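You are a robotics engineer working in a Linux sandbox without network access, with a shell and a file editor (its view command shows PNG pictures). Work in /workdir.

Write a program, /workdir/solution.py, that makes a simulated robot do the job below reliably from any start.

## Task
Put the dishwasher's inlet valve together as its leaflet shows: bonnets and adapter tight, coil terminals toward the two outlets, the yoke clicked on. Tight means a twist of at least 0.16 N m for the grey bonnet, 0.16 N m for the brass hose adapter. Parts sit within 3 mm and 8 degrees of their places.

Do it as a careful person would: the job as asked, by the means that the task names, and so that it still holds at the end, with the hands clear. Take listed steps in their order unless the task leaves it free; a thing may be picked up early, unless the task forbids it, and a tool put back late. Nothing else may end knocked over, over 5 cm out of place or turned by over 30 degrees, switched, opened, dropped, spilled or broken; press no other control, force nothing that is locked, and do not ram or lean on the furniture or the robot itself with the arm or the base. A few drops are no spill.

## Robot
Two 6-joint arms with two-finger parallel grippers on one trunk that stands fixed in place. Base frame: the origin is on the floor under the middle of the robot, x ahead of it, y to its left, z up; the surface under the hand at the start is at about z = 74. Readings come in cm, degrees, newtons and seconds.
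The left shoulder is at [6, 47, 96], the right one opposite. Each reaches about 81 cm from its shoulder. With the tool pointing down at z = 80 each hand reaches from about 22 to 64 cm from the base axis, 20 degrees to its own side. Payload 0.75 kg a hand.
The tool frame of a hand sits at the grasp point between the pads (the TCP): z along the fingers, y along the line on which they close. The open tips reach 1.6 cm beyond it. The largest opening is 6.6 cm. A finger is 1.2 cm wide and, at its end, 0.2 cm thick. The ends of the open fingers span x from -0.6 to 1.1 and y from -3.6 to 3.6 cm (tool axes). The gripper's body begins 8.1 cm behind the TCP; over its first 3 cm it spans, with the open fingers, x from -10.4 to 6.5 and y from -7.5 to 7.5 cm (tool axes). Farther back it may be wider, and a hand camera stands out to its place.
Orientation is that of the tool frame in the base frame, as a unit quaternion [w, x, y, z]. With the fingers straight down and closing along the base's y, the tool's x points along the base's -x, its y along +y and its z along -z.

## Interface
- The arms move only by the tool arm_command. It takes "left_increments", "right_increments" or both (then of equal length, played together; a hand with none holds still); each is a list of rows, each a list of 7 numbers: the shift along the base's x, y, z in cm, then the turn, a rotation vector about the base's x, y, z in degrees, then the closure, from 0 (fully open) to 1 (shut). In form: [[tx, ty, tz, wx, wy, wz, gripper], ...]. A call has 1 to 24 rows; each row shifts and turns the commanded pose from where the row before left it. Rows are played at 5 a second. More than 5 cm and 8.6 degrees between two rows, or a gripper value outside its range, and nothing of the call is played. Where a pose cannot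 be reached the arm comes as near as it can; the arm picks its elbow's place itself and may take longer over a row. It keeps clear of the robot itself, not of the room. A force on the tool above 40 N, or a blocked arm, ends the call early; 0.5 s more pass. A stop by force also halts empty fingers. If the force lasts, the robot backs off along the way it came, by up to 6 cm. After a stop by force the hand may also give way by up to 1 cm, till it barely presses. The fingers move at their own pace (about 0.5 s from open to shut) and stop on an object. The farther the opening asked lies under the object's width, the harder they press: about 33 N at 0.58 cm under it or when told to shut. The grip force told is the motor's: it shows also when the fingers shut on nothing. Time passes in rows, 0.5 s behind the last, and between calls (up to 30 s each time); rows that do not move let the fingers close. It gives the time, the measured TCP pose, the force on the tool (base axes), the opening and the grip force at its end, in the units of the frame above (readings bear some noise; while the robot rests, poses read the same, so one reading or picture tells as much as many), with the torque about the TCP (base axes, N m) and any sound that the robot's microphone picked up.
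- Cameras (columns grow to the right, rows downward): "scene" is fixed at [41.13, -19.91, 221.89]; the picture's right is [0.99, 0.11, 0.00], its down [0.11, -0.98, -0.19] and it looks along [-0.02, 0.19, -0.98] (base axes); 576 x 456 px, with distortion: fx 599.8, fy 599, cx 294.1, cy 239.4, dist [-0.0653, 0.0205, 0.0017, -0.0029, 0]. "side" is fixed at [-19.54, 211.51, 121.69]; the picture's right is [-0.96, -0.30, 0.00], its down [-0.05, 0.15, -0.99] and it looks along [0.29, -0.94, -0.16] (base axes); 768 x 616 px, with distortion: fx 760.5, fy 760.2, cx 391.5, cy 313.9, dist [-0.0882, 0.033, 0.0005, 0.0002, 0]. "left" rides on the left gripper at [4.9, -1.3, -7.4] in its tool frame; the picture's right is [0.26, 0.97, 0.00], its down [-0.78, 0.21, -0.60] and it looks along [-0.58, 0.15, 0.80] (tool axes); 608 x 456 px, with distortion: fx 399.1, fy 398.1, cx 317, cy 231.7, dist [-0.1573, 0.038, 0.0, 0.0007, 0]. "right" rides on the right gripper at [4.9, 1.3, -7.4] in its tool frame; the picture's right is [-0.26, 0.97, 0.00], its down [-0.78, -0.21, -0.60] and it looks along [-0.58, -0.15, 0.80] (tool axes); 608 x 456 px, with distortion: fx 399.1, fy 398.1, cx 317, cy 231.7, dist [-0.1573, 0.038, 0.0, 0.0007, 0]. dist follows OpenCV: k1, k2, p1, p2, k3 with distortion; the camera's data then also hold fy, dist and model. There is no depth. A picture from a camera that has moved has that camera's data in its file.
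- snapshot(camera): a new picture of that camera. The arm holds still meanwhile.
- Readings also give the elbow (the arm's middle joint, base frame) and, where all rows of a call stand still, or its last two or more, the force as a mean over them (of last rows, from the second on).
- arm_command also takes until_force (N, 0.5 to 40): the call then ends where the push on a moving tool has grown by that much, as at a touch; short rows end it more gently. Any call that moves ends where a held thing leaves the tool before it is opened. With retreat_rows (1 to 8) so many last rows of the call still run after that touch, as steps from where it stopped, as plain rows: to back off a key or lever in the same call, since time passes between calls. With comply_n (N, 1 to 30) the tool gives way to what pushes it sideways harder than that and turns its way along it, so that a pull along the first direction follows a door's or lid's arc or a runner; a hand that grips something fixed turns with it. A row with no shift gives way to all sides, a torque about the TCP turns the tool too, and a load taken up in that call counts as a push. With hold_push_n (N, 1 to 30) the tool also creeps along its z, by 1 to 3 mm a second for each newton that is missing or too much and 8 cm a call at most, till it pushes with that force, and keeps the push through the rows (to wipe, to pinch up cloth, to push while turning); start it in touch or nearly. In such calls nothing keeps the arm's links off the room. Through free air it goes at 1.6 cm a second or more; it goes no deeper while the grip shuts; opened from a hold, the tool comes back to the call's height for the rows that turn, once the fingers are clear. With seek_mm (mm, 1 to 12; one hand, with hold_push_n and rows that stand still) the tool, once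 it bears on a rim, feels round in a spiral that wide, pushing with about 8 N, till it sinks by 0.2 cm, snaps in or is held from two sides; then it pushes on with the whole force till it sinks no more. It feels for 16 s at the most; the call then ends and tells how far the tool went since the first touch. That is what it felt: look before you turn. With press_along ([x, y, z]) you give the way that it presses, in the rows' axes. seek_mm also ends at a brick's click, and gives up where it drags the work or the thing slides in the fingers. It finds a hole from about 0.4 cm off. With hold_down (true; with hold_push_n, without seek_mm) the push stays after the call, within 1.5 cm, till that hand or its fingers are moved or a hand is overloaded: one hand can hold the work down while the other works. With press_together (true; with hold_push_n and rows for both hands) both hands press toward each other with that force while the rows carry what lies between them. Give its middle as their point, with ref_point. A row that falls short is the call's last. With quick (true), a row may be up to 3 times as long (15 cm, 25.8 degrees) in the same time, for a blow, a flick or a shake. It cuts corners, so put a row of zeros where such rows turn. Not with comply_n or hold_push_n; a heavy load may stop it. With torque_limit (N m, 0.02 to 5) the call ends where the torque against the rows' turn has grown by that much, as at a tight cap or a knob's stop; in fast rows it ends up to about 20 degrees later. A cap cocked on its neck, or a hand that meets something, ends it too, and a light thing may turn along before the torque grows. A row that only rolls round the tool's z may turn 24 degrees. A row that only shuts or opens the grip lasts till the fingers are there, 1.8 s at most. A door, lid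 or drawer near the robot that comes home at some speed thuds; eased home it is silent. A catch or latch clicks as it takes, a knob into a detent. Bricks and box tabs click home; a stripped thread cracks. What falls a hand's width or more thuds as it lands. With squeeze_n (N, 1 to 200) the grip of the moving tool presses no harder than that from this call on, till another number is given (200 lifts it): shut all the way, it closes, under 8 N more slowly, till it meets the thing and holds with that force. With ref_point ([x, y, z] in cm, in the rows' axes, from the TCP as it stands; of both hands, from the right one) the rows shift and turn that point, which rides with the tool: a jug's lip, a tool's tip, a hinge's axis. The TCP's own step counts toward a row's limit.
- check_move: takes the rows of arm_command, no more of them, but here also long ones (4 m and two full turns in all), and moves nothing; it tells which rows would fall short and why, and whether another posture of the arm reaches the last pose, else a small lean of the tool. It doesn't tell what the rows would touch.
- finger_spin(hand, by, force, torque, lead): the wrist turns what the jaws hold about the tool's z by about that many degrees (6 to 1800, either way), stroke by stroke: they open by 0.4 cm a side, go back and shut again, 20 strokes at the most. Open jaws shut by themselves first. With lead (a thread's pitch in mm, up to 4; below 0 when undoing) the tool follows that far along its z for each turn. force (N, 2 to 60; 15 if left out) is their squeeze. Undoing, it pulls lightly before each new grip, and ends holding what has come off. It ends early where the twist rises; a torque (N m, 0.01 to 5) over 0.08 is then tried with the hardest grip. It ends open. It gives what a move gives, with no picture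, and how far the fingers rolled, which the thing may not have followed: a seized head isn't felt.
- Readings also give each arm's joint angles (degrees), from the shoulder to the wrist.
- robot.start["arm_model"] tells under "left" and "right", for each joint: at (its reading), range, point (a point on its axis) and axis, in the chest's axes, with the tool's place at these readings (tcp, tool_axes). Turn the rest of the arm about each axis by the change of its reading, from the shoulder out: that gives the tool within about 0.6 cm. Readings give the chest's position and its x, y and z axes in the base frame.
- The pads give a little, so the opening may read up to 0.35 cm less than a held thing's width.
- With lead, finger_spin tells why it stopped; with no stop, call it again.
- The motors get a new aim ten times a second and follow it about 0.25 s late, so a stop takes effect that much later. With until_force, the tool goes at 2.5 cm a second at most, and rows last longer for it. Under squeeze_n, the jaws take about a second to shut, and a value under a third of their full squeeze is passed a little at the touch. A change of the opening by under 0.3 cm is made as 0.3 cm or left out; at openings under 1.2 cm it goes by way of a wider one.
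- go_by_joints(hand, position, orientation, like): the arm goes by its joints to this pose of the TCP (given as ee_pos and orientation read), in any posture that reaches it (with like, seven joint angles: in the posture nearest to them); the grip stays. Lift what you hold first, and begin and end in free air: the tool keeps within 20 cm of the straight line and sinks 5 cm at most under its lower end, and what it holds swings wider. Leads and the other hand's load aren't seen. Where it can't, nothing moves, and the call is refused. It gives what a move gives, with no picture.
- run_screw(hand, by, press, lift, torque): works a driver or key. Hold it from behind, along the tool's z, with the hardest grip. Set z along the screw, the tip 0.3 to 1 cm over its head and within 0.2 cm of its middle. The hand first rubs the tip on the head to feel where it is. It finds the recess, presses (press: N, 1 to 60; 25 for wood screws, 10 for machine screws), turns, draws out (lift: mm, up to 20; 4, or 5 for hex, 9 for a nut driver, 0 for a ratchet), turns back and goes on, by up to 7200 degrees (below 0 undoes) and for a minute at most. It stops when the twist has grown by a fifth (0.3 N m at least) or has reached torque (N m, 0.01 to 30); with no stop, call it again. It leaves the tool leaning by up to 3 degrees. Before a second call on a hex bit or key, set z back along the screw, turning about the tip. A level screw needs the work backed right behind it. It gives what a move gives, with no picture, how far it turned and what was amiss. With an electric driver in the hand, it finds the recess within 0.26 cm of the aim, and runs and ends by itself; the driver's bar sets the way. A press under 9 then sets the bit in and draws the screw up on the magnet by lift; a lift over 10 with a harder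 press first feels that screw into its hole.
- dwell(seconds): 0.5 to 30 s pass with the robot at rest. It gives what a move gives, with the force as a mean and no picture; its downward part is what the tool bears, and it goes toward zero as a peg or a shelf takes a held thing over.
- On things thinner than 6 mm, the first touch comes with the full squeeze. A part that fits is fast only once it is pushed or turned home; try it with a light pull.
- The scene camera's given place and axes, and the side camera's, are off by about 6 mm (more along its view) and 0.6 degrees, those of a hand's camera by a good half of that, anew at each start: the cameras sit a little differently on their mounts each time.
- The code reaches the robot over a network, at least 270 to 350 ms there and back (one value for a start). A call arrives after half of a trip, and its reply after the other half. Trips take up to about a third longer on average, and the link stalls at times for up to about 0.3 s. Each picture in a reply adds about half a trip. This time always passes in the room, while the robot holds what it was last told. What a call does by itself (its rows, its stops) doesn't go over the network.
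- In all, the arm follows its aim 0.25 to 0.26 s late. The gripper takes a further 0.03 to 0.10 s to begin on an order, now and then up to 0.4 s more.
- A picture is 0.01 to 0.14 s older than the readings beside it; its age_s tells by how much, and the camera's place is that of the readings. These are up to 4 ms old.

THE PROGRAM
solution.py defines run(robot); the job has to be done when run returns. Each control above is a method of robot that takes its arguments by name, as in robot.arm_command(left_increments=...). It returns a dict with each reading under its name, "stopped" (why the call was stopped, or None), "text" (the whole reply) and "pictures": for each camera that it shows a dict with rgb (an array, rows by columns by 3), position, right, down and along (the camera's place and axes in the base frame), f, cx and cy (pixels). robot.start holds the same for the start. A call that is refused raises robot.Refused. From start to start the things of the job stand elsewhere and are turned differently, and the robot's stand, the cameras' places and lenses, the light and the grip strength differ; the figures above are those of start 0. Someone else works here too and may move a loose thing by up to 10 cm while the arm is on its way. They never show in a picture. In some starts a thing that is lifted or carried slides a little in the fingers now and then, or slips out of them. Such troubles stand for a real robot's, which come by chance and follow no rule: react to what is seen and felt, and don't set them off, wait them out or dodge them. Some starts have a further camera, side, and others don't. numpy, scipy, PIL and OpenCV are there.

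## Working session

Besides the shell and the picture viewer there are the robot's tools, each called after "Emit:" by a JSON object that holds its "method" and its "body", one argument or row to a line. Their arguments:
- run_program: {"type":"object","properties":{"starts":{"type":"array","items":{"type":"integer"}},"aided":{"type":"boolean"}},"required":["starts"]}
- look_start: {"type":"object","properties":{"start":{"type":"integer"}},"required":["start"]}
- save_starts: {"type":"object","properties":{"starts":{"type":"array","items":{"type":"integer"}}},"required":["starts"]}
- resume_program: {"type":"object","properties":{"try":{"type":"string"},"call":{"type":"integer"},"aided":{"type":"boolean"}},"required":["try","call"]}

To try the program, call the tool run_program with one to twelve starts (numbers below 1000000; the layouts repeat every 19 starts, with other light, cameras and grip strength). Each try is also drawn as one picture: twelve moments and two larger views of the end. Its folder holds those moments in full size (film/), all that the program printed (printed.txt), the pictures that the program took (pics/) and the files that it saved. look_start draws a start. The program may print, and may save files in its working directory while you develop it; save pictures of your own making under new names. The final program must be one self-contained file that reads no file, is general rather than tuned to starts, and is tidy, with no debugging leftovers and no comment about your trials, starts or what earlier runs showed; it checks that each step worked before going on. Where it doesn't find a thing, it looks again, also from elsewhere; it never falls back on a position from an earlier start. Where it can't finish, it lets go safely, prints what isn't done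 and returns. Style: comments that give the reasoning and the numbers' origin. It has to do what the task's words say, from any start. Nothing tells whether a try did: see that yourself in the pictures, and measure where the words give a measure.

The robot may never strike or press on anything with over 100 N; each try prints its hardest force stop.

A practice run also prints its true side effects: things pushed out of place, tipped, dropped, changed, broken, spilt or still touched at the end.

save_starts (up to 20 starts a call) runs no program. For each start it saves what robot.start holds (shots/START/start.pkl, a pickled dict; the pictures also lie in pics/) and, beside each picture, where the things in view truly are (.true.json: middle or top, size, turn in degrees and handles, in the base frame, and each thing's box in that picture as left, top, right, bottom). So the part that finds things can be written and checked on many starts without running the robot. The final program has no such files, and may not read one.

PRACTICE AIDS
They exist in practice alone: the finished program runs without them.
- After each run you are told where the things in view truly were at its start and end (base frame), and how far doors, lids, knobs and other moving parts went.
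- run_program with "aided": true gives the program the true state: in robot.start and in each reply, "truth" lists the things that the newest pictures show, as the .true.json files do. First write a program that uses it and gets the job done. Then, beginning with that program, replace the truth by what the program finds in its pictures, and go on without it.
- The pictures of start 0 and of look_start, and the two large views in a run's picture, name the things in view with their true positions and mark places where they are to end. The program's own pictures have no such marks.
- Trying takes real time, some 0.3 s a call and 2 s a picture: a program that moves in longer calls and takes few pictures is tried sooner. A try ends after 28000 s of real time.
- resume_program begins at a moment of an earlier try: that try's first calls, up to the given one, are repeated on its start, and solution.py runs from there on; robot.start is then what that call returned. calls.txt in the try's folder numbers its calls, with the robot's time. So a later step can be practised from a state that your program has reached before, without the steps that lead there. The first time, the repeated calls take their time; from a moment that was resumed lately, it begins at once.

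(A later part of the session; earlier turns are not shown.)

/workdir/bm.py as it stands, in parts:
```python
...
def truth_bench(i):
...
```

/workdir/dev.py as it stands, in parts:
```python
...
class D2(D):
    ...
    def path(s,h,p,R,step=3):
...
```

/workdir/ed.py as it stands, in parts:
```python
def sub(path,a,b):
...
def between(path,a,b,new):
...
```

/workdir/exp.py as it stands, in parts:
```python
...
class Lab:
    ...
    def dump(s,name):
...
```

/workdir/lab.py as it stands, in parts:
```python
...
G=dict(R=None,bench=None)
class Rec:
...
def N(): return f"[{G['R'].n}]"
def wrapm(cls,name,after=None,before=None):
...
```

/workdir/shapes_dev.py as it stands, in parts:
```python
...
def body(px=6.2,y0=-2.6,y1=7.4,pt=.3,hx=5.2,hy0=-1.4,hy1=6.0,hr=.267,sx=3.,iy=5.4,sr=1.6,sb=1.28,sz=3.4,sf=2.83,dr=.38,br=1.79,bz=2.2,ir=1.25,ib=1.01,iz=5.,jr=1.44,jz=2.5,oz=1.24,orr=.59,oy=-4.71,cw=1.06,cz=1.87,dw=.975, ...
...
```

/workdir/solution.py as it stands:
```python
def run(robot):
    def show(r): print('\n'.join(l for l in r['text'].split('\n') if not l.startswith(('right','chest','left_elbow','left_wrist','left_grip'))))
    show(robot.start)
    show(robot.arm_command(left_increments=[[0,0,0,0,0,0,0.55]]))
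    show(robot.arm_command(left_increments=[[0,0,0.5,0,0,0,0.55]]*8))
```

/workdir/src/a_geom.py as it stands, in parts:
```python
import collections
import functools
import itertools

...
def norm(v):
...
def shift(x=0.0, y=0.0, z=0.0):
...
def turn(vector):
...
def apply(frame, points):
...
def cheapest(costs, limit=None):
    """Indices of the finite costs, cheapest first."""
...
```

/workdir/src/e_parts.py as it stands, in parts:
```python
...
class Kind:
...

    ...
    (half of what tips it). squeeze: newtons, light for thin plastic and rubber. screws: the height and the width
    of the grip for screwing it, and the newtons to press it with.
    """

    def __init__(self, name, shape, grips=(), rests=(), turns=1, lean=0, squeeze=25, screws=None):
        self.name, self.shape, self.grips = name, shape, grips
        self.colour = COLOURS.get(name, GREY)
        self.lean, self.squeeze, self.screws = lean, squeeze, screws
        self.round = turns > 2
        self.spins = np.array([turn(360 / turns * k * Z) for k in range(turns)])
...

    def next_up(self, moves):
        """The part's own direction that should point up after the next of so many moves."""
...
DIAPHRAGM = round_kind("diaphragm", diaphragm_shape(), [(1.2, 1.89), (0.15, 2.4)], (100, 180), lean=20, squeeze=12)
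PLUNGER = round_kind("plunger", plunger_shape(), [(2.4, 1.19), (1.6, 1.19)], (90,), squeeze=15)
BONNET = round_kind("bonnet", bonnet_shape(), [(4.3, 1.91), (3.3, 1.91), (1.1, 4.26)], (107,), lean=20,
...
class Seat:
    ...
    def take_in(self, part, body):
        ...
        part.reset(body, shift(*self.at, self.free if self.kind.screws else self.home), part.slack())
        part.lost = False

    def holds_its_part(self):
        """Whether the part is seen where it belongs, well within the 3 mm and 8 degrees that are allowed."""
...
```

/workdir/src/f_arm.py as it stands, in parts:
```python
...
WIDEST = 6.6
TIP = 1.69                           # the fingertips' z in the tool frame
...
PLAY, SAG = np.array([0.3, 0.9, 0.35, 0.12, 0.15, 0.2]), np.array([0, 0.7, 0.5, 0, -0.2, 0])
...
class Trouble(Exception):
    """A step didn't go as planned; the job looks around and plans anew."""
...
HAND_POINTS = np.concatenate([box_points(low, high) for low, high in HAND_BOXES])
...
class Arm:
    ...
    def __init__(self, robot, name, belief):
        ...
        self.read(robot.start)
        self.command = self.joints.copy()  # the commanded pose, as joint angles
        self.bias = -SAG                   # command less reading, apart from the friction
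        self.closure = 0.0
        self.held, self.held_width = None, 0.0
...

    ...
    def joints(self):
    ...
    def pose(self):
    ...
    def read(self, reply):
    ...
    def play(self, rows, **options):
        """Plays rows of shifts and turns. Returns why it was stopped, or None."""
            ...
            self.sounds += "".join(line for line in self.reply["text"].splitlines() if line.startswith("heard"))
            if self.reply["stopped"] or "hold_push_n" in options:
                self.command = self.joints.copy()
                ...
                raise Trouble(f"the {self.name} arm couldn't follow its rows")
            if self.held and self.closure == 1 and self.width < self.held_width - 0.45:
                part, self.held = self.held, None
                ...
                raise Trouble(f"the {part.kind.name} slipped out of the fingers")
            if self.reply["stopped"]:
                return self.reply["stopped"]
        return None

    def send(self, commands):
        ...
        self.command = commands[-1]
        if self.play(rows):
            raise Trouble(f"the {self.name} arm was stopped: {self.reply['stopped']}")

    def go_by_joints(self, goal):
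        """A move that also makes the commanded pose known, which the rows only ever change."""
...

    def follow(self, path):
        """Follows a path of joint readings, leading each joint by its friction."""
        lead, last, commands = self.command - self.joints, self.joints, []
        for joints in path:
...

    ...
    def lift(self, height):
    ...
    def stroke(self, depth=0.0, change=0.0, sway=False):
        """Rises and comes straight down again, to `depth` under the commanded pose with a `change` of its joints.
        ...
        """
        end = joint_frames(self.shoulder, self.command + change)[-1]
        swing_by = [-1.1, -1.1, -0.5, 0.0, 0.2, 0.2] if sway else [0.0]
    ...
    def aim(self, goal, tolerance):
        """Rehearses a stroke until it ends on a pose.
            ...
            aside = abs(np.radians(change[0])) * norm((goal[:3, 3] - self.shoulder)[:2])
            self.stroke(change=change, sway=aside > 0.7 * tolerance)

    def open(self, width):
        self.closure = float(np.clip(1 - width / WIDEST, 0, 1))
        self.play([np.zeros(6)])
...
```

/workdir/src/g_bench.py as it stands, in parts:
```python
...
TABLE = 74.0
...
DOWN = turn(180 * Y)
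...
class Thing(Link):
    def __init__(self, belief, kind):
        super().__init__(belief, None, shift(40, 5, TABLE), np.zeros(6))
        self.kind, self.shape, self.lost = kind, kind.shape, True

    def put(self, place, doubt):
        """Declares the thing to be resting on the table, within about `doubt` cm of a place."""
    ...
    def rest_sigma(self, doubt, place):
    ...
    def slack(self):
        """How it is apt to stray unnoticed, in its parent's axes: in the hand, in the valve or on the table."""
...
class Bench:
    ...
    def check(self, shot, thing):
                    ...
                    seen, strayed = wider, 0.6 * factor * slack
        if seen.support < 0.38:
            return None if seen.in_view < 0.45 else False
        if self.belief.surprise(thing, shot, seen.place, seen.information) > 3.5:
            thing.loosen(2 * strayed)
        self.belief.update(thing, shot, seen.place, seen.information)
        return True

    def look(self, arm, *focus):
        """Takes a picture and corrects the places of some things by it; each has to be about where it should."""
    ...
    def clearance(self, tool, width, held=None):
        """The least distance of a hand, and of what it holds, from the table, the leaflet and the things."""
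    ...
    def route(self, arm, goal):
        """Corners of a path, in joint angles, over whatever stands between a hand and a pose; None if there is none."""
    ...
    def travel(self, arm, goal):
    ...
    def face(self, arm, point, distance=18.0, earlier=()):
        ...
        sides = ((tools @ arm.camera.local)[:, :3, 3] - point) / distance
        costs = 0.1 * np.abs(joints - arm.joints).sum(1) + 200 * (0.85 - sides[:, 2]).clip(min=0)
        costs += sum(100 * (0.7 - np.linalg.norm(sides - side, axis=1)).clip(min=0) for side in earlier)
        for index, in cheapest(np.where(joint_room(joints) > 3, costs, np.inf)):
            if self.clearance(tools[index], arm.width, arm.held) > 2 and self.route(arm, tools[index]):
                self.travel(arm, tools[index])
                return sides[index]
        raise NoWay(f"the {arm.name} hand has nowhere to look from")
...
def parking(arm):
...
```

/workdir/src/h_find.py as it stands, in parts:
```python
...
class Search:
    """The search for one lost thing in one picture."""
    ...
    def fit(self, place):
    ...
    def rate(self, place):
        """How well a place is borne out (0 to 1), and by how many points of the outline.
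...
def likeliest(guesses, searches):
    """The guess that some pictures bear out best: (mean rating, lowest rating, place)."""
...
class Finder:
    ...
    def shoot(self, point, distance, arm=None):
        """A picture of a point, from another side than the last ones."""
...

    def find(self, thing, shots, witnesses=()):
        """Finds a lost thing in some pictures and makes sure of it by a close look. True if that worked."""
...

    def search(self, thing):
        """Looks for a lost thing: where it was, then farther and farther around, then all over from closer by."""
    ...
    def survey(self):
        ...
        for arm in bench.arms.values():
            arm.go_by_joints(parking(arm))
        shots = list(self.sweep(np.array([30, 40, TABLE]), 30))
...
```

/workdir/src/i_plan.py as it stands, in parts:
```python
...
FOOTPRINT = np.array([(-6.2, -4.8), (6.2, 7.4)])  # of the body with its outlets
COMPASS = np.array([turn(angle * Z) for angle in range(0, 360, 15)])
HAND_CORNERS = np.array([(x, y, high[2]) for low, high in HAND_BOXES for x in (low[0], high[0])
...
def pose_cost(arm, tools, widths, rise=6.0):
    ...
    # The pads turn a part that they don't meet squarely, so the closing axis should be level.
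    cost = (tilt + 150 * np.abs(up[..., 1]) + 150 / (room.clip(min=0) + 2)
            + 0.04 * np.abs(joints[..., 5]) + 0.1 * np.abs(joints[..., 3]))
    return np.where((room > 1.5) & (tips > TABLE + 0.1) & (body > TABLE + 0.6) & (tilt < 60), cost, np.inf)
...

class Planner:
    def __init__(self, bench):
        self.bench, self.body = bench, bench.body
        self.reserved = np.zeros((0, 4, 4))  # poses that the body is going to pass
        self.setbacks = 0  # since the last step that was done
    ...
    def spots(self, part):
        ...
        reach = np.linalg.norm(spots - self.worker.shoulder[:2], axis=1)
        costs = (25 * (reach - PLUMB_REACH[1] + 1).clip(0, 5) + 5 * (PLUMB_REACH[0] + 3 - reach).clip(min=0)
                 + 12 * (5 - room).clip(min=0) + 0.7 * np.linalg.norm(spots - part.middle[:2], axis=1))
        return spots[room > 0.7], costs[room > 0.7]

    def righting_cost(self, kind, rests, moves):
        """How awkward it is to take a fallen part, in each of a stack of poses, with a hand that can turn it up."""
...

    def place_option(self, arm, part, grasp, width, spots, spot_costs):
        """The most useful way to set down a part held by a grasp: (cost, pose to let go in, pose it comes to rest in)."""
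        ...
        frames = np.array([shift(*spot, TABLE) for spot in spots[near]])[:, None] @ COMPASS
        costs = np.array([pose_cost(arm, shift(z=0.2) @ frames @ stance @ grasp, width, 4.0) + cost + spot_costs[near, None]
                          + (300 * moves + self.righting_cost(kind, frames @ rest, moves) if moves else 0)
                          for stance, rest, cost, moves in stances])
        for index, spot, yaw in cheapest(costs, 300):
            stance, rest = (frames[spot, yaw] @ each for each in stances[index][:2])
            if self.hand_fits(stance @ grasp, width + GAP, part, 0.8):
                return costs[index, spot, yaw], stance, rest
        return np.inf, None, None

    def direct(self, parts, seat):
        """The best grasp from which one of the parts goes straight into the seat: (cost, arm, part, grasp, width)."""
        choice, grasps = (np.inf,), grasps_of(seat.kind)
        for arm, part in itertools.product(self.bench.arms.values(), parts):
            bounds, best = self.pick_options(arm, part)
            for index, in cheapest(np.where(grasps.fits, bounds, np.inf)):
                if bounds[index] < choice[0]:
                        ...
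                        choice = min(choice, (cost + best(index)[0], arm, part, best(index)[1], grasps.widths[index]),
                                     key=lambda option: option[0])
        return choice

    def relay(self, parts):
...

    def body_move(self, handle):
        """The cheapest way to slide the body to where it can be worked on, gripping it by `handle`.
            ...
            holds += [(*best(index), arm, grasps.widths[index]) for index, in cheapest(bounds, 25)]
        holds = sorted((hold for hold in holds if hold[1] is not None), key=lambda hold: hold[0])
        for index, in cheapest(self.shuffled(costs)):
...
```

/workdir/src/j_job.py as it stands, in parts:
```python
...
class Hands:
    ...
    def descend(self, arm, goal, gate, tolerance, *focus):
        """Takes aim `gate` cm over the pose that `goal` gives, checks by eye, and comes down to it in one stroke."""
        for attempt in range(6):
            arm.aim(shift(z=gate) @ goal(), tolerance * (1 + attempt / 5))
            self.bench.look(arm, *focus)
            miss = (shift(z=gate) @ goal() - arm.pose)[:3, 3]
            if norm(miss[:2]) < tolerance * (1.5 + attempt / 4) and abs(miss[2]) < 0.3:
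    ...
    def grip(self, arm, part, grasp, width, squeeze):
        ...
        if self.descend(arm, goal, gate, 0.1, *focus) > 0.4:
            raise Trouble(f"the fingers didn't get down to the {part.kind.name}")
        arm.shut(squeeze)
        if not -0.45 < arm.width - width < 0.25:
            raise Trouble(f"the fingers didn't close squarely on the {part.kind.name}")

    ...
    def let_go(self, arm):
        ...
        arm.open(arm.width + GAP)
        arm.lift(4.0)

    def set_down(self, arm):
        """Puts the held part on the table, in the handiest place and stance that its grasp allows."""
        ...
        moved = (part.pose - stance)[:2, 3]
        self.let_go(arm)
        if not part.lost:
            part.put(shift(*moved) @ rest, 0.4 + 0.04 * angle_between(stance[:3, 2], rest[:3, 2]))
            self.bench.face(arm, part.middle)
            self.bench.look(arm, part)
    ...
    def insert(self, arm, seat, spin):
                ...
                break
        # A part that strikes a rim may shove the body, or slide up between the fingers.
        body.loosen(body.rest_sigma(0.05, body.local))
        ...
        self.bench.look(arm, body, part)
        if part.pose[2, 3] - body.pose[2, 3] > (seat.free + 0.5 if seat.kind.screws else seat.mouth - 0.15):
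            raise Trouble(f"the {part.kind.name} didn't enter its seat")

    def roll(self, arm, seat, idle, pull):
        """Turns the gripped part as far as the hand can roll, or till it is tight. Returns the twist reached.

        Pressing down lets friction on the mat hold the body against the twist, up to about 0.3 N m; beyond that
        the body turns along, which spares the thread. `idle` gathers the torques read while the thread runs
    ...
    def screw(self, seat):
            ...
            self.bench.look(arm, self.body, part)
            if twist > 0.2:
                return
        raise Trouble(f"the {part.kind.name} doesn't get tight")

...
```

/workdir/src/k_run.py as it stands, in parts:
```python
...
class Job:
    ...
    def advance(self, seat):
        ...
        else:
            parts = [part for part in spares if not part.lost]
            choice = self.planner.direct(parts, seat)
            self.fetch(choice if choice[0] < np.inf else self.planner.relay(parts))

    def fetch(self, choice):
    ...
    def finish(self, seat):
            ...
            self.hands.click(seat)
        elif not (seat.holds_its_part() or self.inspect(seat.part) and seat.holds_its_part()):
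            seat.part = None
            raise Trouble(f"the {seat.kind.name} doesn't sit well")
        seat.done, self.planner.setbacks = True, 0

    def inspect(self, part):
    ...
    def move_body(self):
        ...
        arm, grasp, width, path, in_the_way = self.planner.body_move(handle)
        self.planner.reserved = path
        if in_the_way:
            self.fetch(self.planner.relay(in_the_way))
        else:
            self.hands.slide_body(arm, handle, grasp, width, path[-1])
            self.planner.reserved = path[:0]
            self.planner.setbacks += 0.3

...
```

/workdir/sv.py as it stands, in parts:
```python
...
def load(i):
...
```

```bash
cd /workdir; cat lab.py; cat dev_solution.py; cat ps.py
```

```text
"""dev harness: recording robot wrapper and tracing (truth is only logged)"""
import pickle,sys,time,traceback,builtins
from work import *
import work
np.set_printoptions(precision=2,suppress=True,linewidth=190)
from shapes_dev import place_of
G=dict(R=None,bench=None)
class Rec:
    def __init__(s,robot): s.r=robot; s.start=robot.start; s.truth=robot.start.get('truth'); s.Refused=robot.Refused; s.n=0; s.t=0; s.pics=0; G['R']=s
    def __getattr__(s,name):
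        if name.startswith('_'): raise AttributeError(name)
        def f(**k):
            r=getattr(s.r,name)(**k); s.n+=1; s.t=r.get('t',s.t)
            if r.get('truth'): s.truth=r['truth']
            extra=[l for l in r['text'].split('\n') if l and not l.startswith(('left','right','chest','t:','stop'))]
            if name=='snapshot': s.pics+=1
            elif r.get('stopped') or extra: log(f'   <{s.n}>',(r.get('stopped') or '')[:110],*extra)
            return r
        return f
    def __getstate__(s): return dict(n=s.n,truth=s.truth,t=s.t,pics=s.pics)
    def __setstate__(s,d): s.__dict__.update(d)
def log(*a):
    with open('log.txt','a') as f: builtins.print(*a,file=f)
KINDS={'inlet valve body':BODY,'green flow restrictor':RESTRICTOR,'yellow strainer':STRAINER,'brass hose adapter':ADAPTER,'red diaphragm':DIAPHRAGM,'steel plunger':PLUNGER,'grey bonnet':BONNET,'blue coil':BLUE_COIL,'orange coil':ORANGE_COIL,'black yoke':YOKE,'plunger block':BLOCK}
def kind_named(n): return next(k for k in vars(work).values() if isinstance(k,Kind) and k.name==n)
Kind.__reduce__=lambda k:(kind_named,(k.name,))
def truth(t):
    L=[x for x in G['R'].truth or [] if KINDS.get(x['name']) is t.kind]
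    return min(L,key=lambda x:norm(x['centre']-t.middle)) if L else None
def err(t):
    x=truth(t)
    if not x: return ''
    e=(apply(t.pose,inv(place_of(x))[:3,:3]@(x['centre']-place_of(x)[:3,3]))-x['centre'])*10
    return f"err{e.round(1)} tilt {angle_between(t.pose[:3,2],Z):.0f}/{x['tilt']}"
def rel(t):
    x=truth(t); y=truth(G['bench'].body)
    return x and y and f"true {apply(inv(place_of(y)),x['centre'])} t{x['tilt']} y{wrap(x['yaw']-y['yaw']):.0f} body{y['centre'][:2]} {y['yaw']}"
def N(): return f"[{G['R'].n}]"
def wrapm(cls,name,after=None,before=None):
    f=getattr(cls,name)
    def g(s,*a,**k):
        if before: before(s,*a,**k)
        r=f(s,*a,**k)
        if after: after(s,r,*a,**k)
        return r
    setattr(cls,name,g)
def trace():
    def m(s,r,shot,t,slack): s.lastm=getattr(s,'lastm',[])+[f's{r.support:.2f}v{r.in_view:.2f}']
    wrapm(Bench,'measure',m); wrapm(Bench,'__init__',lambda s,*a:G.update(bench=s))
    f=Bench.check
    def check(s,shot,t):
        p0=t.middle; s.lastm=[]; r=f(s,shot,t)
        log(f'  {N()} {t.kind.name}',r,*s.lastm,'d',((t.middle-p0)*10).round(1),err(t))
        if r is False or (len(s.lastm)>1 and r and norm(t.middle-p0)>.3): keep(shot,t,'miss' if r is False else 'jump')
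        return r
    Bench.check=check
    wrapm(Arm,'aim',lambda s,r,T,tol:log(f'  {N()} aimed',((s.pose-T)[:3,3]*10).round(1)))
    wrapm(Hands,'descend',lambda s,r,arm,goal,gate,*a:log(f'  {N()} down {gate:.1f}',((arm.pose-goal())[:3,3]*10).round(1),'F',arm.force))
    wrapm(Hands,'grip',lambda s,r,arm,t,g,w,sq:log(f' {N()} gripped {t.kind.name} {arm.name} tilt {angle_between(arm.pose[:3,2],-Z):.0f} pitch {angle_between(g[:3,2],-Z):.0f} w {arm.width}/{w} at',arm.pose[:3,3],'q',arm.joints.round()),
          lambda s,arm,t,g,w,sq:log(f' {N()} to grip {t.kind.name} {arm.name} at',t.middle,f'tilt {angle_between((t.pose@g)[:3,2],-Z):.0f} pitch {angle_between(g[:3,2],-Z):.0f}'))
    f2=Arm.play
    def play(s,rows,**k):
        q=s.joints[5]; r=f2(s,rows,**k)
        if 'hold_push_n' in k or 'until_force' in k: log(f'  {N()} roll {s.joints[5]-q:.0f} {"STOP" if r else ""} z {s.pose[2,3]:.2f} F',s.force,'T %.2f'%(s.torque@-s.pose[:3,2]),'w',s.width,[(x['centre'],x['yaw']) for x in s.robot.truth or [] if 'body' in x['name'] or norm(x['centre']-s.pose[:3,3])<2.8 and ('bonnet' in x['name'] or 'adapter' in x['name'] or 'yoke' in x['name'])])
        return r
    Arm.play=play
    wrapm(Hands,'set_down',lambda s,r,arm:log(f' {N()} set down',arm.pose[:3,3]),lambda s,arm:log(f' {N()} to set down'))
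    wrapm(Hands,'insert',lambda s,r,arm,seat,spin:log(f' {N()} inserted',(inv(s.body.pose)@arm.held.pose)[:3,3],rel(arm.held)),lambda s,arm,seat,spin:log(f' {N()} to insert'))
    wrapm(Hands,'slide_body',lambda s,r,arm,h,g,w,pl:log(f' {N()} slid body',s.body.pose[:3,3],'wanted',pl[:3,3],'yaw off %.0f'%rotvec(s.body.pose@inv(pl))[2]))
    wrapm(Job,'finish',lambda s,r,seat:log(f'== {N()} t={G["R"].t:.0f} done {seat.kind.name}',seat.part.local[:3,3],rel(seat.part)))
    wrapm(Job,'relocate',lambda s,r,t,seat:log(f' {N()} relocated {t.kind.name} lost={t.lost}',t.middle,err(t)),lambda s,t,seat:log(f' {N()} to relocate {t.kind.name}',t.middle))
    wrapm(Finder,'find',lambda s,r,t,shots,*a:(r or len(shots)>1) and log(f' {N()} find {t.kind.name}',r,t.middle,err(t)))
    wrapm(Finder,'calibrate',lambda s,r,b:log(f' {N()} calibrated',b.middle,err(b),*(a.tool.offsets.round(1) for a in s.bench.arms.values())))
    def pr(*a):
        log('!!',N(),*a); builtins.print(N(),*a)
    work.print=pr
def keep(shot,t,tag):
    """saves a picture with the believed outline"""
    im=shot.picture.rgb[:,:,::-1].copy(); b=G['bench']
    _,_,uv,_,_=shot.picture.outline(t.shape,inv(shot.camera)@t.pose,shot.in_front(b.solids(t)))
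    for u in uv: cv2.circle(im,tuple(np.round(u).astype(int).tolist()),1,(255,0,255),-1)
    cv2.imwrite(f'{tag}_{G["R"].n}_{t.kind.name.replace(" ","_")}.png',im)
def main(robot):
    cv2.setNumThreads(1); trace(); R=Rec(robot); t0=time.process_time()
    try: work.run(R)
    except Exception: log(traceback.format_exc()); builtins.print(traceback.format_exc()[-900:])
    builtins.print('calls',R.n,'pics',R.pics,'t',R.t,'cpu %.0f'%(time.process_time()-t0),'MB',__import__('resource').getrusage(0).ru_maxrss//1024)
import os; os.environ['OPENBLAS_NUM_THREADS']='1'
import sys; sys.path.insert(0,'/workdir')
from lab import main as run
"""kinematic test of the planner: does a fallen part get into its seat?"""
from bm import *
import sys
def setup(i):
    b,truth=truth_bench(i); lf=next(t for t in truth if t['name']=='valve leaflet')
    pl=pose((*lf['centre'][:2],74),rot((lf['yaw']+90)*Z))@shift(-9.7); b.leaflets=[(leaflet_shape(42),pl)]
    for a in b.arms.values(): a.tool.offsets=np.r_[0,0,0,np.random.default_rng(i).normal(0,3,3)]; a.tool.joints=a.tool.joints_for(parking(a))
    P=Planner(b)
    if not P.body_is_handy:
        arm,G,w,path,bl=P.body_move(b.body); b.body.put(path[-1],.1)
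        for t in bl:
            P.reserved=path; s,c=P.spots(t); t.put(shift(*s[c.argmin()],TABLE),.1)
        P.reserved=path[:0]
    return b,P
def trial(i,k,rest,rng,verbose=False):
    b,P=setup(i); steps=leaflet_steps(); seat=steps[k]; used=[]
    for s in steps[:k]:
        t=next(t for t in b.things if t.kind is s.kind and t not in used); used.append(t); s.take_in(t,b.body); t.local=shift(*s.at,s.home)
    parts=[t for t in b.things if t.kind is seat.kind and t not in used]; part=parts[0]; kind=part.kind
    if rest is not None:
        spots=PLAN[::4,::4,:2].reshape(-1,2); spots=spots[P.on_table(spots)>-1]; spots=spots[P.elbow_room(spots,part)>kind.radius+.3]
        part.put(shift(*spots[rng.integers(len(spots))],TABLE)@turn(rng.uniform(0,360)*Z)@kind.rests[rest][0],.1)
    out=[f'L{i} {kind.name} r{rest} {part.middle[:2].round()} body{b.body.pose[:2,3].round()}']
    for move in range(8):
        c=P.direct([part],seat)
        if c[0]==np.inf: c=P.relay([part])
        if c[0]==np.inf: return 99,out+['no grasp']
        _,arm,_,g,w=c; tool=part.pose@g@step(rng.normal(0,1,6)*(.07,.02,.12,.5,1.5,.5))
        if kind.round: part.local=part.local@turn((heading(g[:3,1])-90)*Z)
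        arm.tool.joints=arm.tool.joints_for(shift(z=3)@tool); part.reset(arm.tool,inv(tool)@part.pose,np.ones(6)); arm.held=part
        out.append(f'{arm.name[0]}{angle_between(tool[:3,2],-Z):.0f}')
        if P.fit_option(arm,seat,part,inv(part.local),w)[1] is not None: return move,out
        cost,stance,rs=P.place_option(arm,part,inv(part.local),w,*P.spots(part))
        if stance is None: return 98,out+['no place']
        out.append(f'>{angle_between((stance@inv(part.local))[:3,2],-Z):.0f} {rs[:2,3].round()} up{rs[2,:3].round().astype(int)};')
        part.put(rs@step(rng.normal(0,1,6)*(.1,.1,0,0,0,0)),.1); arm.held=None; arm.tool.joints=arm.tool.joints_for(parking(arm)); P.setbacks+=.3
    return 9,out
if __name__=='__main__':
    rng=np.random.default_rng(int(sys.argv[2])); n=int(sys.argv[1])
    for k in map(int,sys.argv[3:]):
        kind=leaflet_steps()[k].kind
        for rest in range(len(kind.rests)):
            t0=time.time(); R=[trial(int(rng.integers(19)),k,rest,rng) for _ in range(n)]
            print(kind.name,rest,[r[0] for r in R],'%.0fs'%(time.time()-t0))
            for r in [r for r in R if r[0]>kind.rests[rest][1]+2][:1]: print('     ',*r[1][:10],r[1][-1])
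```

```bash
cd /workdir; ls runs | tail -30 | tr '\n' ' '; echo; grep -h '^!!' runs/03[56]_*/log.txt | sed 's/\[[0-9]*\]//' | sort | uniq -c | sort -rn; for f in runs/03[56]_*/log.txt; do grep -n -B3 -A3 'slipped' $f | cut -c1-170 | sed "s|^|$(echo $f | cut -d/ -f2) |"; done | head -70; python3 -c "
import pickle;d=pickle.load(open('shots/0/start.pkl','rb'));print(d.keys())"
```

```text
033_start7 033_start8 033_start9 034_start10 034_start11 034_start12 034_start13 034_start14 034_start15 034_start16 034_start17 034_start18 034_start2 034_start6 034_start8 035_start0 036_start1 036_start11 036_start15 036_start17 036_start2 036_start3 036_start4 036_start5 036_start6 036_start7 036_start8 036_start9 037_start1 038_start1 
     20 !!  Setback: the left arm couldn't follow its rows.
     13 !!  Setback: the plunger isn't where it should be.
     11 !!  Setback: the yoke didn't click.
     10 !!  The valve is put together.
      7 !!  Setback: the valve body isn't where it should be.
      6 !!  Setback: the restrictor didn't enter its seat.
      5 !!  Setback: the right arm couldn't follow its rows.
      4 !!  Setback: the fingers didn't close squarely on the diaphragm.
      3 !!  Setback: the plunger didn't enter its seat.
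      2 !!  Setback: the adapter slipped out of the fingers.
      1 !!  Setback: there is no room for the restrictor.
      1 !!  Setback: the yoke isn't where it should be.
      1 !!  Setback: the yoke didn't enter its seat.
      1 !!  Setback: the right hand is too far off to take aim.
      1 !!  Setback: the right arm was stopped: stopped in row 16 (right hand): the force on the tool passed its limit at 40 N (the readings are from after the stop); the commanded pose is now the measured one.
      1 !!  Setback: the plunger is nowhere to be seen.
      1 !!  Setback: the orange coil slipped out of the fingers.
      1 !!  Setback: the orange coil doesn't sit well.
      1 !!  Setback: the left arm was stopped: stopped in row 13 (left hand): the force on the tool passed its limit at 40 N (the readings are from after the stop); the commanded pose is now the measured one.
      1 !!  Setback: the diaphragm isn't where it should be.
      1 !!  Setback: the diaphragm didn't enter its seat.
      1 !!  Setback: the blue coil slipped out of the fingers.
      1 !!  Not done: yoke
      1 !!  Not done: orange coil, yoke
      1 !!  Not done: adapter, diaphragm, diaphragm, plunger, plunger, bonnet, bonnet, blue coil, orange coil, yoke
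036_start2 497-  [739] orange coil True s0.68v1.00 d [0.6 0.1 0.2] err[-2.7  4.2 -0.5] tilt 1/1
036_start2 498- [739] to set down
036_start2 499-   <740> stopped in row 7 (right hand): the held thing left the tool; the commanded pose is now the measured one
036_start2 500:!! [740] Setback: the orange coil slipped out of the fingers.
036_start2 501- [741] to relocate orange coil [47.42  3.05 80.9 ]
036_start2 502- [748] find orange coil True [52.88 -0.29 75.81] err[16.4  3.  -3.9] tilt 90/90
036_start2 503- [748] relocated orange coil lost=False [52.88 -0.29 75.81] err[16.4  3.  -3.9] tilt 90/90
036_start8 78-  [184] adapter True s0.59v1.00 s0.59v1.00 s0.59v1.00 d [-0.5  0.   0.1] err[-4.   4.  -0.3] tilt 0/0
036_start8 79- [184] to set down
036_start8 80-   <185> stopped in row 8 (right hand): the held thing left the tool; the commanded pose is now the measured one
036_start8 81:!! [185] Setback: the adapter slipped out of the fingers.
036_start8 82- [186] to relocate adapter [33.14 -5.58 80.02]
036_start8 83- [190] find adapter True [33.62 -5.37 75.93] err[-3.8  3.3  0. ] tilt 0/0
036_start8 84- [190] relocated adapter lost=False [33.62 -5.37 75.93] err[-3.8  3.3  0. ] tilt 0/0
036_start9 118-  [262] down 2.4 [ 0.   0.4 -1.6] F [-0.2  0.4  2. ]
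036_start9 119- [263] gripped adapter left tilt 15 pitch 15 w 3.31/3.44 at [39.02 -4.01 76.45] q [-57.  55.  60.   3.  51.   3.]
036_start9 120-   <264> stopped in row 5 (left hand): the held thing left the tool; the commanded pose is now the measured one
036_start9 121:!! [264] Setback: the adapter slipped out of the fingers.
036_start9 122- [265] to relocate adapter [39.05 -4.01 77.99]
036_start9 123- [271] find adapter True [39.12 -3.6  75.92] err[ 3.2 -8.  -0.1] tilt 0/0
036_start9 124- [271] relocated adapter lost=False [39.12 -3.6  75.92] err[ 3.2 -8.  -0.1] tilt 0/0
036_start9 --
036_start9 576-  [877] blue coil True s0.64v1.00 d [ 0.1  0.  -0.1] err[  2.3 -11.2   0.6] tilt 2/1
036_start9 577- [877] to set down
036_start9 578-   <878> stopped in row 8 (right hand): the held thing left the tool; the commanded pose is now the measured one
036_start9 579:!! [878] Setback: the blue coil slipped out of the fingers.
036_start9 580- [879] to relocate blue coil [54.51 -5.04 80.52]
036_start9 581- [883] find blue coil True [53.07 -6.28 76.46] err[ 2.7 -9.8  0.3] tilt 90/90
036_start9 582- [883] relocated blue coil lost=False [53.07 -6.28 76.46] err[ 2.7 -9.8  0.3] tilt 90/90
dict_keys(['stopped', 'text', 't', 'left_ee_pos', 'left_orientation', 'left_force', 'left_wrist_torque', 'left_gripper_width', 'left_grip_force', 'left_joint angles', 'left_elbow', 'right_ee_pos', 'right_orientation', 'right_force', 'right_wrist_torque', 'right_gripper_width', 'right_grip_force', 'right_joint angles', 'right_elbow', 'chest position', 'chest axes', 'pictures', 'arm_model'])
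```

```bash
cd /workdir; grep -h ' down ' runs/036_*/log.txt | grep -v 'set down' | python3 -c "
import sys,re,numpy as np
R=[]
for l in sys.stdin:
    m=re.search(r'down ([\d.]+) \[(.*?)\] F \[(.*?)\]',l)
    if m: R.append([float(m[1]),*map(float,m[2].split()),*map(float,m[3].split())])
R=np.array(R); print(len(R))
for lo,hi in ((-99,-2),(-2,-1),(-1,1),(1,2),(2,4),(4,99)):
    k=(R[:,3]>=lo)&(R[:,3]<hi); print(lo,hi,k.sum(),np.percentile(R[k,6],[0,10,50,90,100]).round(1) if k.any() else '')
"; cat bm.py | head -30
```

```text
709
-99 -2 23 [1.3 1.9 2.7 4.  4.7]
-2 -1 58 [1.1 1.7 2.4 3.5 6.5]
-1 1 487 [0.2 1.7 2.6 5.3 7.6]
1 2 111 [0.9 1.7 2.7 6.  9.2]
2 4 22 [1.  1.3 3.  6.6 8.4]
4 99 8 [ 2.4  4.1  8.7 23.8 29. ]
from sv import *
import time
from layouts import layout
def truth_bench(i):
    out,truth,start=pickle.load(open(f'/workdir/surveys/{i}.pkl','rb')); b=Bench(Fake(start))
    for t in truth:
        if t['name'] in KINDS:
            th=next(x for x in b.things if x.lost and x.kind is KINDS[t['name']]); th.put(place_of(t),.1)
        if t['name']=='valve leaflet': lf=t
    return b,truth
if __name__=='__main__':
  ims=[]
  for i in range(19):
    b,truth=truth_bench(i); lf=next(t for t in truth if t['name']=='valve leaflet')
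    pl=pose((*lf['centre'][:2],74),rot((lf['yaw']+90)*Z))@shift(-9.7); b.leaflets=[(leaflet_shape(42),pl)]
    P=Planner(b); r=P.screw_room(P.worker,b.body.pose); t0=time.time()
    k=5; im=np.full((95*k,75*k,3),235,np.uint8); px=lambda p:np.c_[(p[:,0]-5)*k,(50-p[:,1])*k].astype(np.int32)
    for t in b.present: cv2.fillConvexPoly(im,cv2.convexHull(px(apply(t.pose,t.kind.points))),(60,100,150) if t.kind is BLOCK else (120,120,120))
    cv2.polylines(im,[px(P.table.points[P.table.vertices])],True,(0,160,0)); cv2.polylines(im,[px(apply(pl,[(0,-21,0),(0,21,0)]))],False,(0,0,0),2)
    for s in (47,-47): cv2.circle(im,tuple(px(np.array([[6,s]]))[0].tolist()),55*k,(180,180,180),1)
    if r<0:
        try:
            arm,G,w,path,bl=P.body_move(b.body)
            print(i,'room %.1f'%r,arm.name,'tilt %.0f'%angle_between((b.body.pose@G)[:3,2],-Z),'move',(path[-1]-b.body.pose)[:2,3],'%.0f'%rotvec(path[-1]@inv(b.body.pose))[2],'room %.1f'%max(P.screw_room(a,path[-1]) for a in b.arms.values()),[t.kind.name for t in bl],'%.1fs'%(time.time()-t0))
            cv2.polylines(im,[px(apply(path[-1],[(-6.2,-4.8,0),(6.2,-4.8,0),(6.2,7.4,0),(-6.2,7.4,0)]))],True,(0,0,255),2)
        except Trouble as e: print(i,e)
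    else: print(i,'room %.1f'%r)
    cv2.putText(im,str(i),(5,20),0,.7,(0,0,0),2); ims.append(im)
  mont(ims,'v/a.png',5)
```

```bash
cd /workdir; grep -h '^==' runs/036_*/log.txt | grep -E 'bonnet|adapter|yoke' | sed -E 's/.*done ([a-z]+) \[(.*)\] true \[([^]]*)\].*/\1 \2 \3/' | python3 -c "
import sys,numpy as np,collections
D=collections.defaultdict(list)
for l in sys.stdin:
    w=l.split()
    try: D[w[0]].append(list(map(float,w[1:7])))
    except: print(l)
for k,v in D.items(): v=np.array(v); print(k,len(v),v[:,2].round(2),v[:,5].round(1))
"; cat ed.py
```

```text
adapter 11 [4.02 4.06 4.04 4.06 4.04 4.03 4.01 4.03 4.04 4.03 4.03] [5.9 5.9 5.9 5.9 5.9 5.9 5.9 5.9 5.9 5.9 5.9]
bonnet 22 [2.46 2.5  2.53 2.54 2.53 2.49 2.53 2.56 2.52 2.52 2.53 2.54 2.52 2.52
 2.52 2.54 2.45 2.52 2.52 2.5  2.5  2.51] [5.6 5.6 5.6 5.6 5.6 5.6 5.6 5.6 5.6 5.6 5.6 5.6 5.6 5.6 5.6 5.6 5.6 5.6
 5.6 5.6 5.6 5.6]
yoke 10 [7.73 7.81 7.69 7.7  7.75 7.71 7.75 7.8  7.73 7.54] [8.6 8.6 8.6 8.6 8.6 8.6 8.6 8.6 8.6 8.6]
def sub(path,a,b):
    s=open(path).read(); assert s.count(a)==1,(path,a,s.count(a)); open(path,'w').write(s.replace(a,b))
def between(path,a,b,new):
    s=open(path).read(); assert s.count(a)==1,(path,a,s.count(a)); i=s.index(a); k=s.index(b,i+1) if b else len(s); open(path,'w').write(s[:i]+new+s[k:])
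```

```bash
cd /workdir; cat > /tmp/e1.py <<'EOF'
from ed import *
A='src/f_arm.py'
sub(A,'''        self.command = self.joints.copy()  # the commanded pose, as joint angles
        self.bias = -SAG                   # command less reading, apart from the friction
''','''        self.command = None  # the commanded pose as joint angles, if it is known
        self.bias = -SAG     # command less reading, apart from the friction
''')
between(A,'''            if self.reply["stopped"] or "hold_push_n" in options:''','''            if self.held and''','''            stop = self.reply["stopped"] or ("out of reach" if "out of reach" in self.reply["text"] else None)
            if self.reply["stopped"]:
                self.command = self.joints.copy()
            if stop != self.reply["stopped"] or "hold_push_n" in options:
                self.command = None
''')
sub(A,'''            if self.reply["stopped"]:
                return self.reply["stopped"]
        return None
''','''            if stop:
                return stop
        return None
''')
sub(A,'''        if self.play(rows):
            raise Trouble(f"the {self.name} arm was stopped: {self.reply['stopped']}")
''','''        if stop := self.play(rows):
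            raise Trouble(f"the {self.name} arm was stopped ({stop})")
''')
between(A,'''    def go_by_joints(self, goal):''','''    def follow(self, path):''','''    def go_by_joints(self, joints):
        """A move that also makes the commanded pose known, which the rows only ever change."""
        tool = joint_frames(self.shoulder, joints)[-1]
        x, y, z, w = Rotation.from_matrix(tool[:3, :3]).as_quat().tolist()
        self.read(self.robot.go_by_joints(hand=self.name, position=tool[:3, 3].tolist(), orientation=[w, x, y, z]))
        self.command = joints

    def anchor(self):
        """Commands the arm to where it stands, if a push or a row that fell short has left the command unknown."""
        if self.command is None:
            self.bias, self.command = -SAG, self.joints.copy()
            with contextlib.suppress(self.robot.Refused):
                self.go_by_joints(self.joints + self.bias)

''')
sub(A,'''        lead, last, commands = self.command''','''        self.anchor()
        lead, last, commands = self.command''')
sub(A,'''        end = joint_frames(self.shoulder, self.command + change)[-1]''','''        self.anchor()
        end = joint_frames(self.shoulder, self.command + change)[-1]''')
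sub(A,'''            self.stroke(change=change, sway=aside > 0.7 * tolerance)
''','''            self.stroke(change=change, sway=aside > 0.7 * tolerance)
            if self.force[2] > 14:  # in free air, friction reads as 9 N at the most
                raise Trouble(f"the {self.name} hand met something as it took aim")
''')
sub('src/a_geom.py','import collections\n','import collections\nimport contextlib\n')
sub('src/h_find.py','arm.go_by_joints(parking(arm))','arm.go_by_joints(arm.tool.joints_for(parking(arm)))')
sub('src/k_run.py','''                arm.lift(4.0)
                arm.go_by_joints(arm.pose)
''','''                arm.lift(4.0)
''')

J='src/j_job.py'
sub(J,'''        for attempt in range(6):
            arm.aim(''','''        for attempt in range(6):
            if apply(goal(), HAND_POINTS)[:, 2].min() < TABLE:
                raise Trouble(f"the {arm.name} hand would come down on the table")
            arm.aim(''')
sub(J,'''            raise Trouble(f"the fingers didn't get down to the {part.kind.name}")
''','''            raise Trouble(f"the fingers didn't get down to the {part.kind.name}")
        if norm((arm.pose - goal())[:3, 3]) > 0.2:
            arm.aim(goal(), 0.1)
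''')
between(J,'''        # A part that strikes a rim may shove''','''    def roll(''','''        if part.pose[2, 3] - body.pose[2, 3] > (seat.free + 0.5 if seat.kind.screws else seat.mouth - 0.15):
            # A part that strikes a rim may shove the body, or shift between the fingers.
            body.loosen(body.rest_sigma(0.05, body.local))
            part.loosen(part.slack())
            raise Trouble(f"the {part.kind.name} didn't enter its seat")

''')
sub(J,'''            if twist > 0.2:
                return
''','''            if twist > 0.2 and part.local[2, 3] < seat.home + 0.25:
                return
''')
K='src/k_run.py'
sub(K,'''        elif not (seat.holds_its_part() or self.inspect(seat.part) and seat.holds_its_part()):
''','''        elif not (seat.part.seen and seat.holds_its_part() or self.inspect(seat.part) and seat.holds_its_part()):
''')
sub('src/e_parts.py','''        part.lost = False

    def holds''','''        part.lost = part.seen = False

    def holds''')
B='src/g_bench.py'
sub(B,'''        self.kind, self.shape, self.lost = kind, kind.shape, True
''','''        self.kind, self.shape = kind, kind.shape
        self.lost, self.seen = True, False
        self.haunts = []  # poses from which it had to be moved, as it couldn't be fitted from there
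''')
sub(B,'''        if seen.support < 0.38:
''','''        if seen.support < thing.kind.least_support:
''')
sub(B,'''        self.belief.update(thing, shot, seen.place, seen.information)
        return True
''','''        self.belief.update(thing, shot, seen.place, seen.information)
        thing.seen = True
        return True
''')
sub(B,'''        costs = 0.1 * np.abs(joints - arm.joints).sum(1) + 200 * (0.85 - sides[:, 2]).clip(min=0)
''','''        # A slanting view shows a thing's height as well as its place.
        costs = 0.1 * np.abs(joints - arm.joints).sum(1) + 200 * np.abs(sides[:, 2] - sides[:, 2].clip(0.8, 0.9))
''')
sub(B,'''            if self.clearance(tools[index], arm.width, arm.held) > 2 and self.route(arm, tools[index]):
                self.travel(arm, tools[index])
''','''            if self.clearance(tools[index], width, arm.held) > 2 and self.route(arm, tools[index]):
                self.travel(arm, tools[index])
                if arm.closure and not arm.held:
                    arm.open(width)
''')
sub(B,'''        for index, in cheapest(np.where(joint_room(joints) > 3, costs, np.inf)):
''','''        width = arm.width if arm.held else WIDEST
        for index, in cheapest(np.where(joint_room(joints) > 3, costs, np.inf)):
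''')
E='src/e_parts.py'
sub(E,'''    of the grip for screwing it, and the newtons to press it with.
''','''    of the grip for screwing it, and the newtons to press it with. least_support: the share of its outline that
    shows even in poor light.
''')
sub(E,'''lean=0, squeeze=25, screws=None):''','''lean=0, squeeze=25, screws=None, least_support=0.38):''')
sub(E,'''        self.lean, self.squeeze, self.screws = lean, squeeze, screws
''','''        self.lean, self.squeeze, self.screws, self.least_support = lean, squeeze, screws, least_support
''')
sub(E,'''(90,), squeeze=15)''','''(90,), squeeze=15, least_support=0.27)''')
F='src/h_find.py'
between(F,'''    def find(self, thing, shots, witnesses=()):''','''    def search(self, thing):''','''    def confirm(self, thing, guesses, panel, place):
        """Looks closely at a candidate, from up to three sides. Returns its place if it is borne out, else None."""
        for look in range(3):
            middle = apply(place, thing.kind.middle)
            panel.append(Search(self.bench, self.shoot(middle, 15 + thing.kind.radius), thing))
            guesses += panel[-1].guesses(middle)
            rating, _, place = likeliest(guesses, panel)
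            closely = panel[-1].rate(place)[0]
            if rating < 0.36 or closely < 0.25:
                return None
            # From one side, a stray edge or two may pass for a fallen part.
            if rating > 0.47 and closely > 0.38 and place[2, 2] > 0.9:
                return place
        return place if rating > 0.42 else None

    def find(self, thing, shots, witnesses=()):
        """Finds a lost thing in some pictures and makes sure of it. True if that worked."""
        for guesses, panel, place in self.candidates(thing, shots, witnesses):
            with contextlib.suppress(NoWay):
                if (place := self.confirm(thing, guesses, panel, place)) is not None:
                    thing.put(place, 1.0)
                    for search in panel[::-1]:
                        seen = search.fit(place)
                        if seen.support > thing.kind.least_support:
                            self.bench.belief.update(thing, search.shot, seen.place, seen.information)
                    return True
        return False

''')
P='src/i_plan.py'
sub(P,'''    cost = (tilt + 150 * np.abs(up[..., 1]) + 150 / (room.clip(min=0) + 2)
''','''    # A camera that looks nearly level can't tell how far off things are.
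    cost = (tilt + 150 * np.abs(up[..., 1]) + 100 * (0.6 + up[..., :3] @ VIEW).clip(min=0) + 150 / (room.clip(min=0) + 2)
''')
sub(P,'''COMPASS =''','''VIEW = np.array([-0.58, 0, 0.8])  # of the hand cameras, in the tool's axes
COMPASS =''')
sub(P,'''        costs = (25 * (reach - PLUMB_REACH[1] + 1).clip(0, 5) + 5 * (PLUMB_REACH[0] + 3 - reach).clip(min=0)
''','''        beyond = (reach - PLUMB_REACH[1] + 1).clip(min=0)
        costs = (40 * (beyond > 0) + 15 * beyond + 5 * (PLUMB_REACH[0] + 3 - reach).clip(min=0)
''')
between(P,'''    def righting_cost(''','''    def place_option(''','''    def righting_cost(self, part, rests, moves, exactly=False):
        """How awkward it is to take a fallen part, in each of a stack of poses, with a hand that can turn it up.

        `exactly` also minds the things around, for a single pose.
        """
        side = rests[..., :3, :3] @ part.kind.next_up(moves)
        headings = np.round(np.degrees(np.arctan2(side[..., 1], side[..., 0])) / 15).astype(int) % 24
        slanted = COMPASS[headings] @ turn(45 * Y) @ DOWN @ shift(z=-TIP)
        slanted[..., :3, 3] += (rests @ (*part.kind.middle, 1))[..., :3] + 0.5 * Z
        tools = [slanted, slanted @ turn(180 * Z)]
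        return np.min([pose_cost(arm, tool, 2.0) + (np.inf if exactly and not self.hand_fits(tool, 5, part, 0.6) else 0)
                       for arm in self.bench.arms.values() for tool in tools], 0).clip(max=250)

''')
between(P,'''        costs = np.array([pose_cost(arm, shift(z=0.2)''','''    def direct(''','''        costs = np.array([pose_cost(arm, shift(z=0.2) @ frames @ stance @ grasp, width, 4.0) + cost + spot_costs[near, None]
                          + 100 * revisits(part, frames @ rest)
                          + (300 * moves + self.righting_cost(part, frames @ rest, moves) if moves else 0)
                          for stance, rest, cost, moves in stances])
        choice = (np.inf, None, None)
        for index, spot, yaw in cheapest(costs, 300):
            cost, moves = costs[index, spot, yaw], stances[index][3]
            stance, rest = (frames[spot, yaw] @ each for each in stances[index][:2])
            if cost < choice[0] and self.hand_fits(stance @ grasp, width + GAP, part, 0.8):
                if moves:
                    cost += self.righting_cost(part, rest, moves, True) - self.righting_cost(part, rest, moves)
                choice = min(choice, (cost, stance, rest), key=first)
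        return choice

''')
sub(P,'''class Planner:
''','''def revisits(part, places):
    """How often a part has already lain much as in each of a stack of poses, to no avail."""
    axes = [2] if part.kind.round else [0, 2]
    return sum((np.linalg.norm(places[..., :2, 3] - haunt[:2, 3], axis=-1) < 4)
               & (np.sum(places[..., :3, axes] * haunt[:3, axes], -2).min(-1) > 0.75) for haunt in part.haunts)


def first(option):
    return option[0]


class Planner:
''')
s=open(P).read()
s=s.replace(''',
                                     key=lambda option: option[0])''',', key=first)').replace('key=lambda hold: hold[0]','key=first')
open(P,'w').write(s)
sub(P,'''    def body_move(self, handle):''','''    def unblock(self, part):
        """The best grasp for moving something away from a part that no hand can get at; returns as `direct`."""
        self.reserved = pose(part.middle)[None]
        loose = [thing for thing in self.bench.present
                 if thing.parent is None and thing.kind.grips and thing not in (part, self.body)]
        for thing in sorted(loose, key=lambda thing: norm(thing.middle - part.middle)):
            if norm(thing.middle - part.middle) < 14 and (choice := self.relay([thing]))[0] < np.inf:
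                return choice
        return (np.inf,)

    def next_grasp(self, parts, seat):
        """The grasp that best gets one of the parts on its way to a seat; returns as `direct`."""
        if (choice := self.direct(parts, seat))[0] < np.inf:
            return choice
        for part in parts:
            part.haunts.append(part.pose)
        choice = self.relay(parts)
        return choice if choice[0] < np.inf else self.unblock(parts[0])

    def body_move(self, handle):''')
sub(P,'''  # poses that the body is going to pass''','''  # poses of the body's footprint that are to be kept free''')
sub(K,'''            parts = [part for part in spares if not part.lost]
            choice = self.planner.direct(parts, seat)
            self.fetch(choice if choice[0] < np.inf else self.planner.relay(parts))
''','''            self.fetch(self.planner.next_grasp([part for part in spares if not part.lost], seat))
''')
sub(K,'''        seat.done, self.planner.setbacks = True, 0
''','''        seat.done, self.planner.setbacks = True, 0
''')
sub(J,'''        self.let_go(arm)
        if not part.lost:
''','''        self.let_go(arm)
        self.planner.reserved = self.planner.reserved[:0]
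        if not part.lost:
''')
sub(K,'''            self.planner.reserved = path[:0]
''','')
sub(K,'''        self.planner.reserved = path
        if in_the_way:
''','''        if in_the_way:
            self.planner.reserved = path
''')
EOF
python3 /tmp/e1.py && sh build.sh && python3 - <<'EOF'
import re
s=open('/workdir/ps.py').read()
s=s.replace('''        c=P.direct([part],seat)
        if c[0]==np.inf: c=P.relay([part])
''','''        c=P.next_grasp([goal],seat)
''').replace("_,arm,_,g,w=c;","_,arm,part,g,w=c; kind=part.kind;").replace("    for move in range(8):","    goal=part\n    for move in range(12):")
s=s.replace("        if P.fit_option(","        if part is not goal: out.append(kind.name)\n        elif P.fit_option(").replace("P.setbacks+=.3","P.setbacks+=.3; P.reserved=P.reserved[:0]").replace("return 9,out","return 12,out")
open('/workdir/ps.py','w').write(s)
EOF
(OPENBLAS_NUM_THREADS=1 timeout 560 python3 ps.py 8 1 0 2 3 5 > /tmp/ps1.txt 2>&1 & OPENBLAS_NUM_THREADS=1 timeout 560 python3 ps.py 8 1 7 10 11 > /tmp/ps2.txt 2>&1; wait); cut -c1-420 /tmp/ps1.txt /tmp/ps2.txt
```

```text
restrictor 0 [0, 0, 0, 0, 0, 99, 0, 0] 6s
      L14 restrictor r0 [60.  0.] body[44. 18.] r30 adapter >15 [33.  4.] up[0 0 1]; l28 orange coil >13 [34. 25.] up[0 0 1]; no grasp no grasp
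restrictor 1 [0, 0, 1, 1, 1, 1, 0, 1] 32s
restrictor 2 [1, 1, 1, 1, 1, 1, 1, 1] 39s
adapter 0 [1, 1, 1, 0, 0, 0, 1, 1] 4s
adapter 1 [1, 1, 2, 1, 1, 2, 1, 1] 19s
diaphragm 0 [0, 0, 0, 0, 0, 0, 0, 1] 5s
diaphragm 1 [2, 99, 2, 1, 1, 1, 1, 0] 57s
      L17 diaphragm r1 [58.  6.] body[35. -8.] r49 bonnet >40 [ 33. -22.] up[0 0 1]; r33 bonnet >54 [ 49. -26.] up[0 0 1]; l16 diaphragm >16 [31.  0.] up[0 0 1]; no grasp
diaphragm 2 [2, 2, 1, 3, 2, 2, 2, 1] 119s
plunger 0 [0, 0, 0, 0, 0, 0, 0, 0] 3s
plunger 1 [0, 0, 1, 1, 0, 1, 1, 2] 12s
bonnet 0 [1, 1, 0, 1, 0, 1, 1, 1] 9s
bonnet 1 [1, 1, 1, 1, 1, 1, 1, 1] 33s
orange coil 0 [0, 0, 0, 0, 0, 0, 0, 0] 3s
orange coil 1 [0, 1, 0, 1, 2, 0, 1, 1] 29s
orange coil 2 [2, 3, 1, 1, 1, 99, 4, 99] 36s
      L9 orange coil r2 [66. 36.] body[44. 13.] no grasp no grasp
orange coil 3 [2, 3, 2, 2, 2, 2, 1, 3] 77s
orange coil 4 [3, 2, 2, 2, 1, 1, 1, 3] 74s
yoke 0 [0, 0, 0, 0, 0, 1, 0, 0] 3s
yoke 1 [99, 99, 99, 99, 99, 99, 99, 99] 2s
      L14 yoke r1 [ 43. -16.] body[44. 18.] no grasp no grasp
yoke 2 [99, 2, 2, 1, 0, 99, 1, 99] 4s
      L9 yoke r2 [49. -1.] body[44. 13.] no grasp no grasp
```

```bash
cd /workdir; cat > /tmp/e2.py <<'EOF'
from ed import *
L='lab.py'
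sub(L,'''            r=getattr(s.r,name)(**k); s.n+=1; s.t=r.get('t',s.t)
''','''            try: r=getattr(s.r,name)(**k)
            except s.Refused as e:
                log('   refused',name,str(e)[:200]); record(('refused',s.n,name,k,str(e))); raise
            s.n+=1; s.t=r.get('t',s.t)
            record(('reply',s.n,name,k,{**r,'pictures':{c:{a:b for a,b in p.items() if a!='rgb'} for c,p in r.get('pictures',{}).items()}}))
''')
sub(L,'''not l.startswith(('left','right','chest','t:','stop'))]''','''not l.startswith(('left_','right_','chest','t:','stop'))]''')
sub(L,'''def log(*a):''','''def record(x):
    with open('rec.pkl','ab') as f: pickle.dump(x,f)
def log(*a):''')
sub(L,'''    def pr(*a):''','''    wrapm(Job,'advance',None,lambda s,seat:record(('state',G['R'].n,pickle.dumps(s))))
    wrapm(Arm,'shut',lambda s,r,sq:log(f'  {N()} shut',s.width))
    def pr(*a):''')
sub(L,'''R=Rec(robot); t0''','''R=Rec(robot); record(('start',0,{k:v for k,v in robot.start.items() if k!='pictures'})); t0''')
EOF
python3 /tmp/e2.py; python3 -c "
from bm import *
import lab
b,t=truth_bench(0)
for a in b.arms.values(): a.robot=None
j=Job(b); print(len(pickle.dumps(j)))
"; cp dev_solution.py solution.py; rm -rf /tmp/src_bak4; cp -r src /tmp/src_bak4; df -h . | tail -1; free -g | head -2
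```

```text
495674
/dev/vda        252G  4.6G   77G   6% /
               total        used        free      shared  buff/cache   available
Mem:               3           0           3           0           0           3
```

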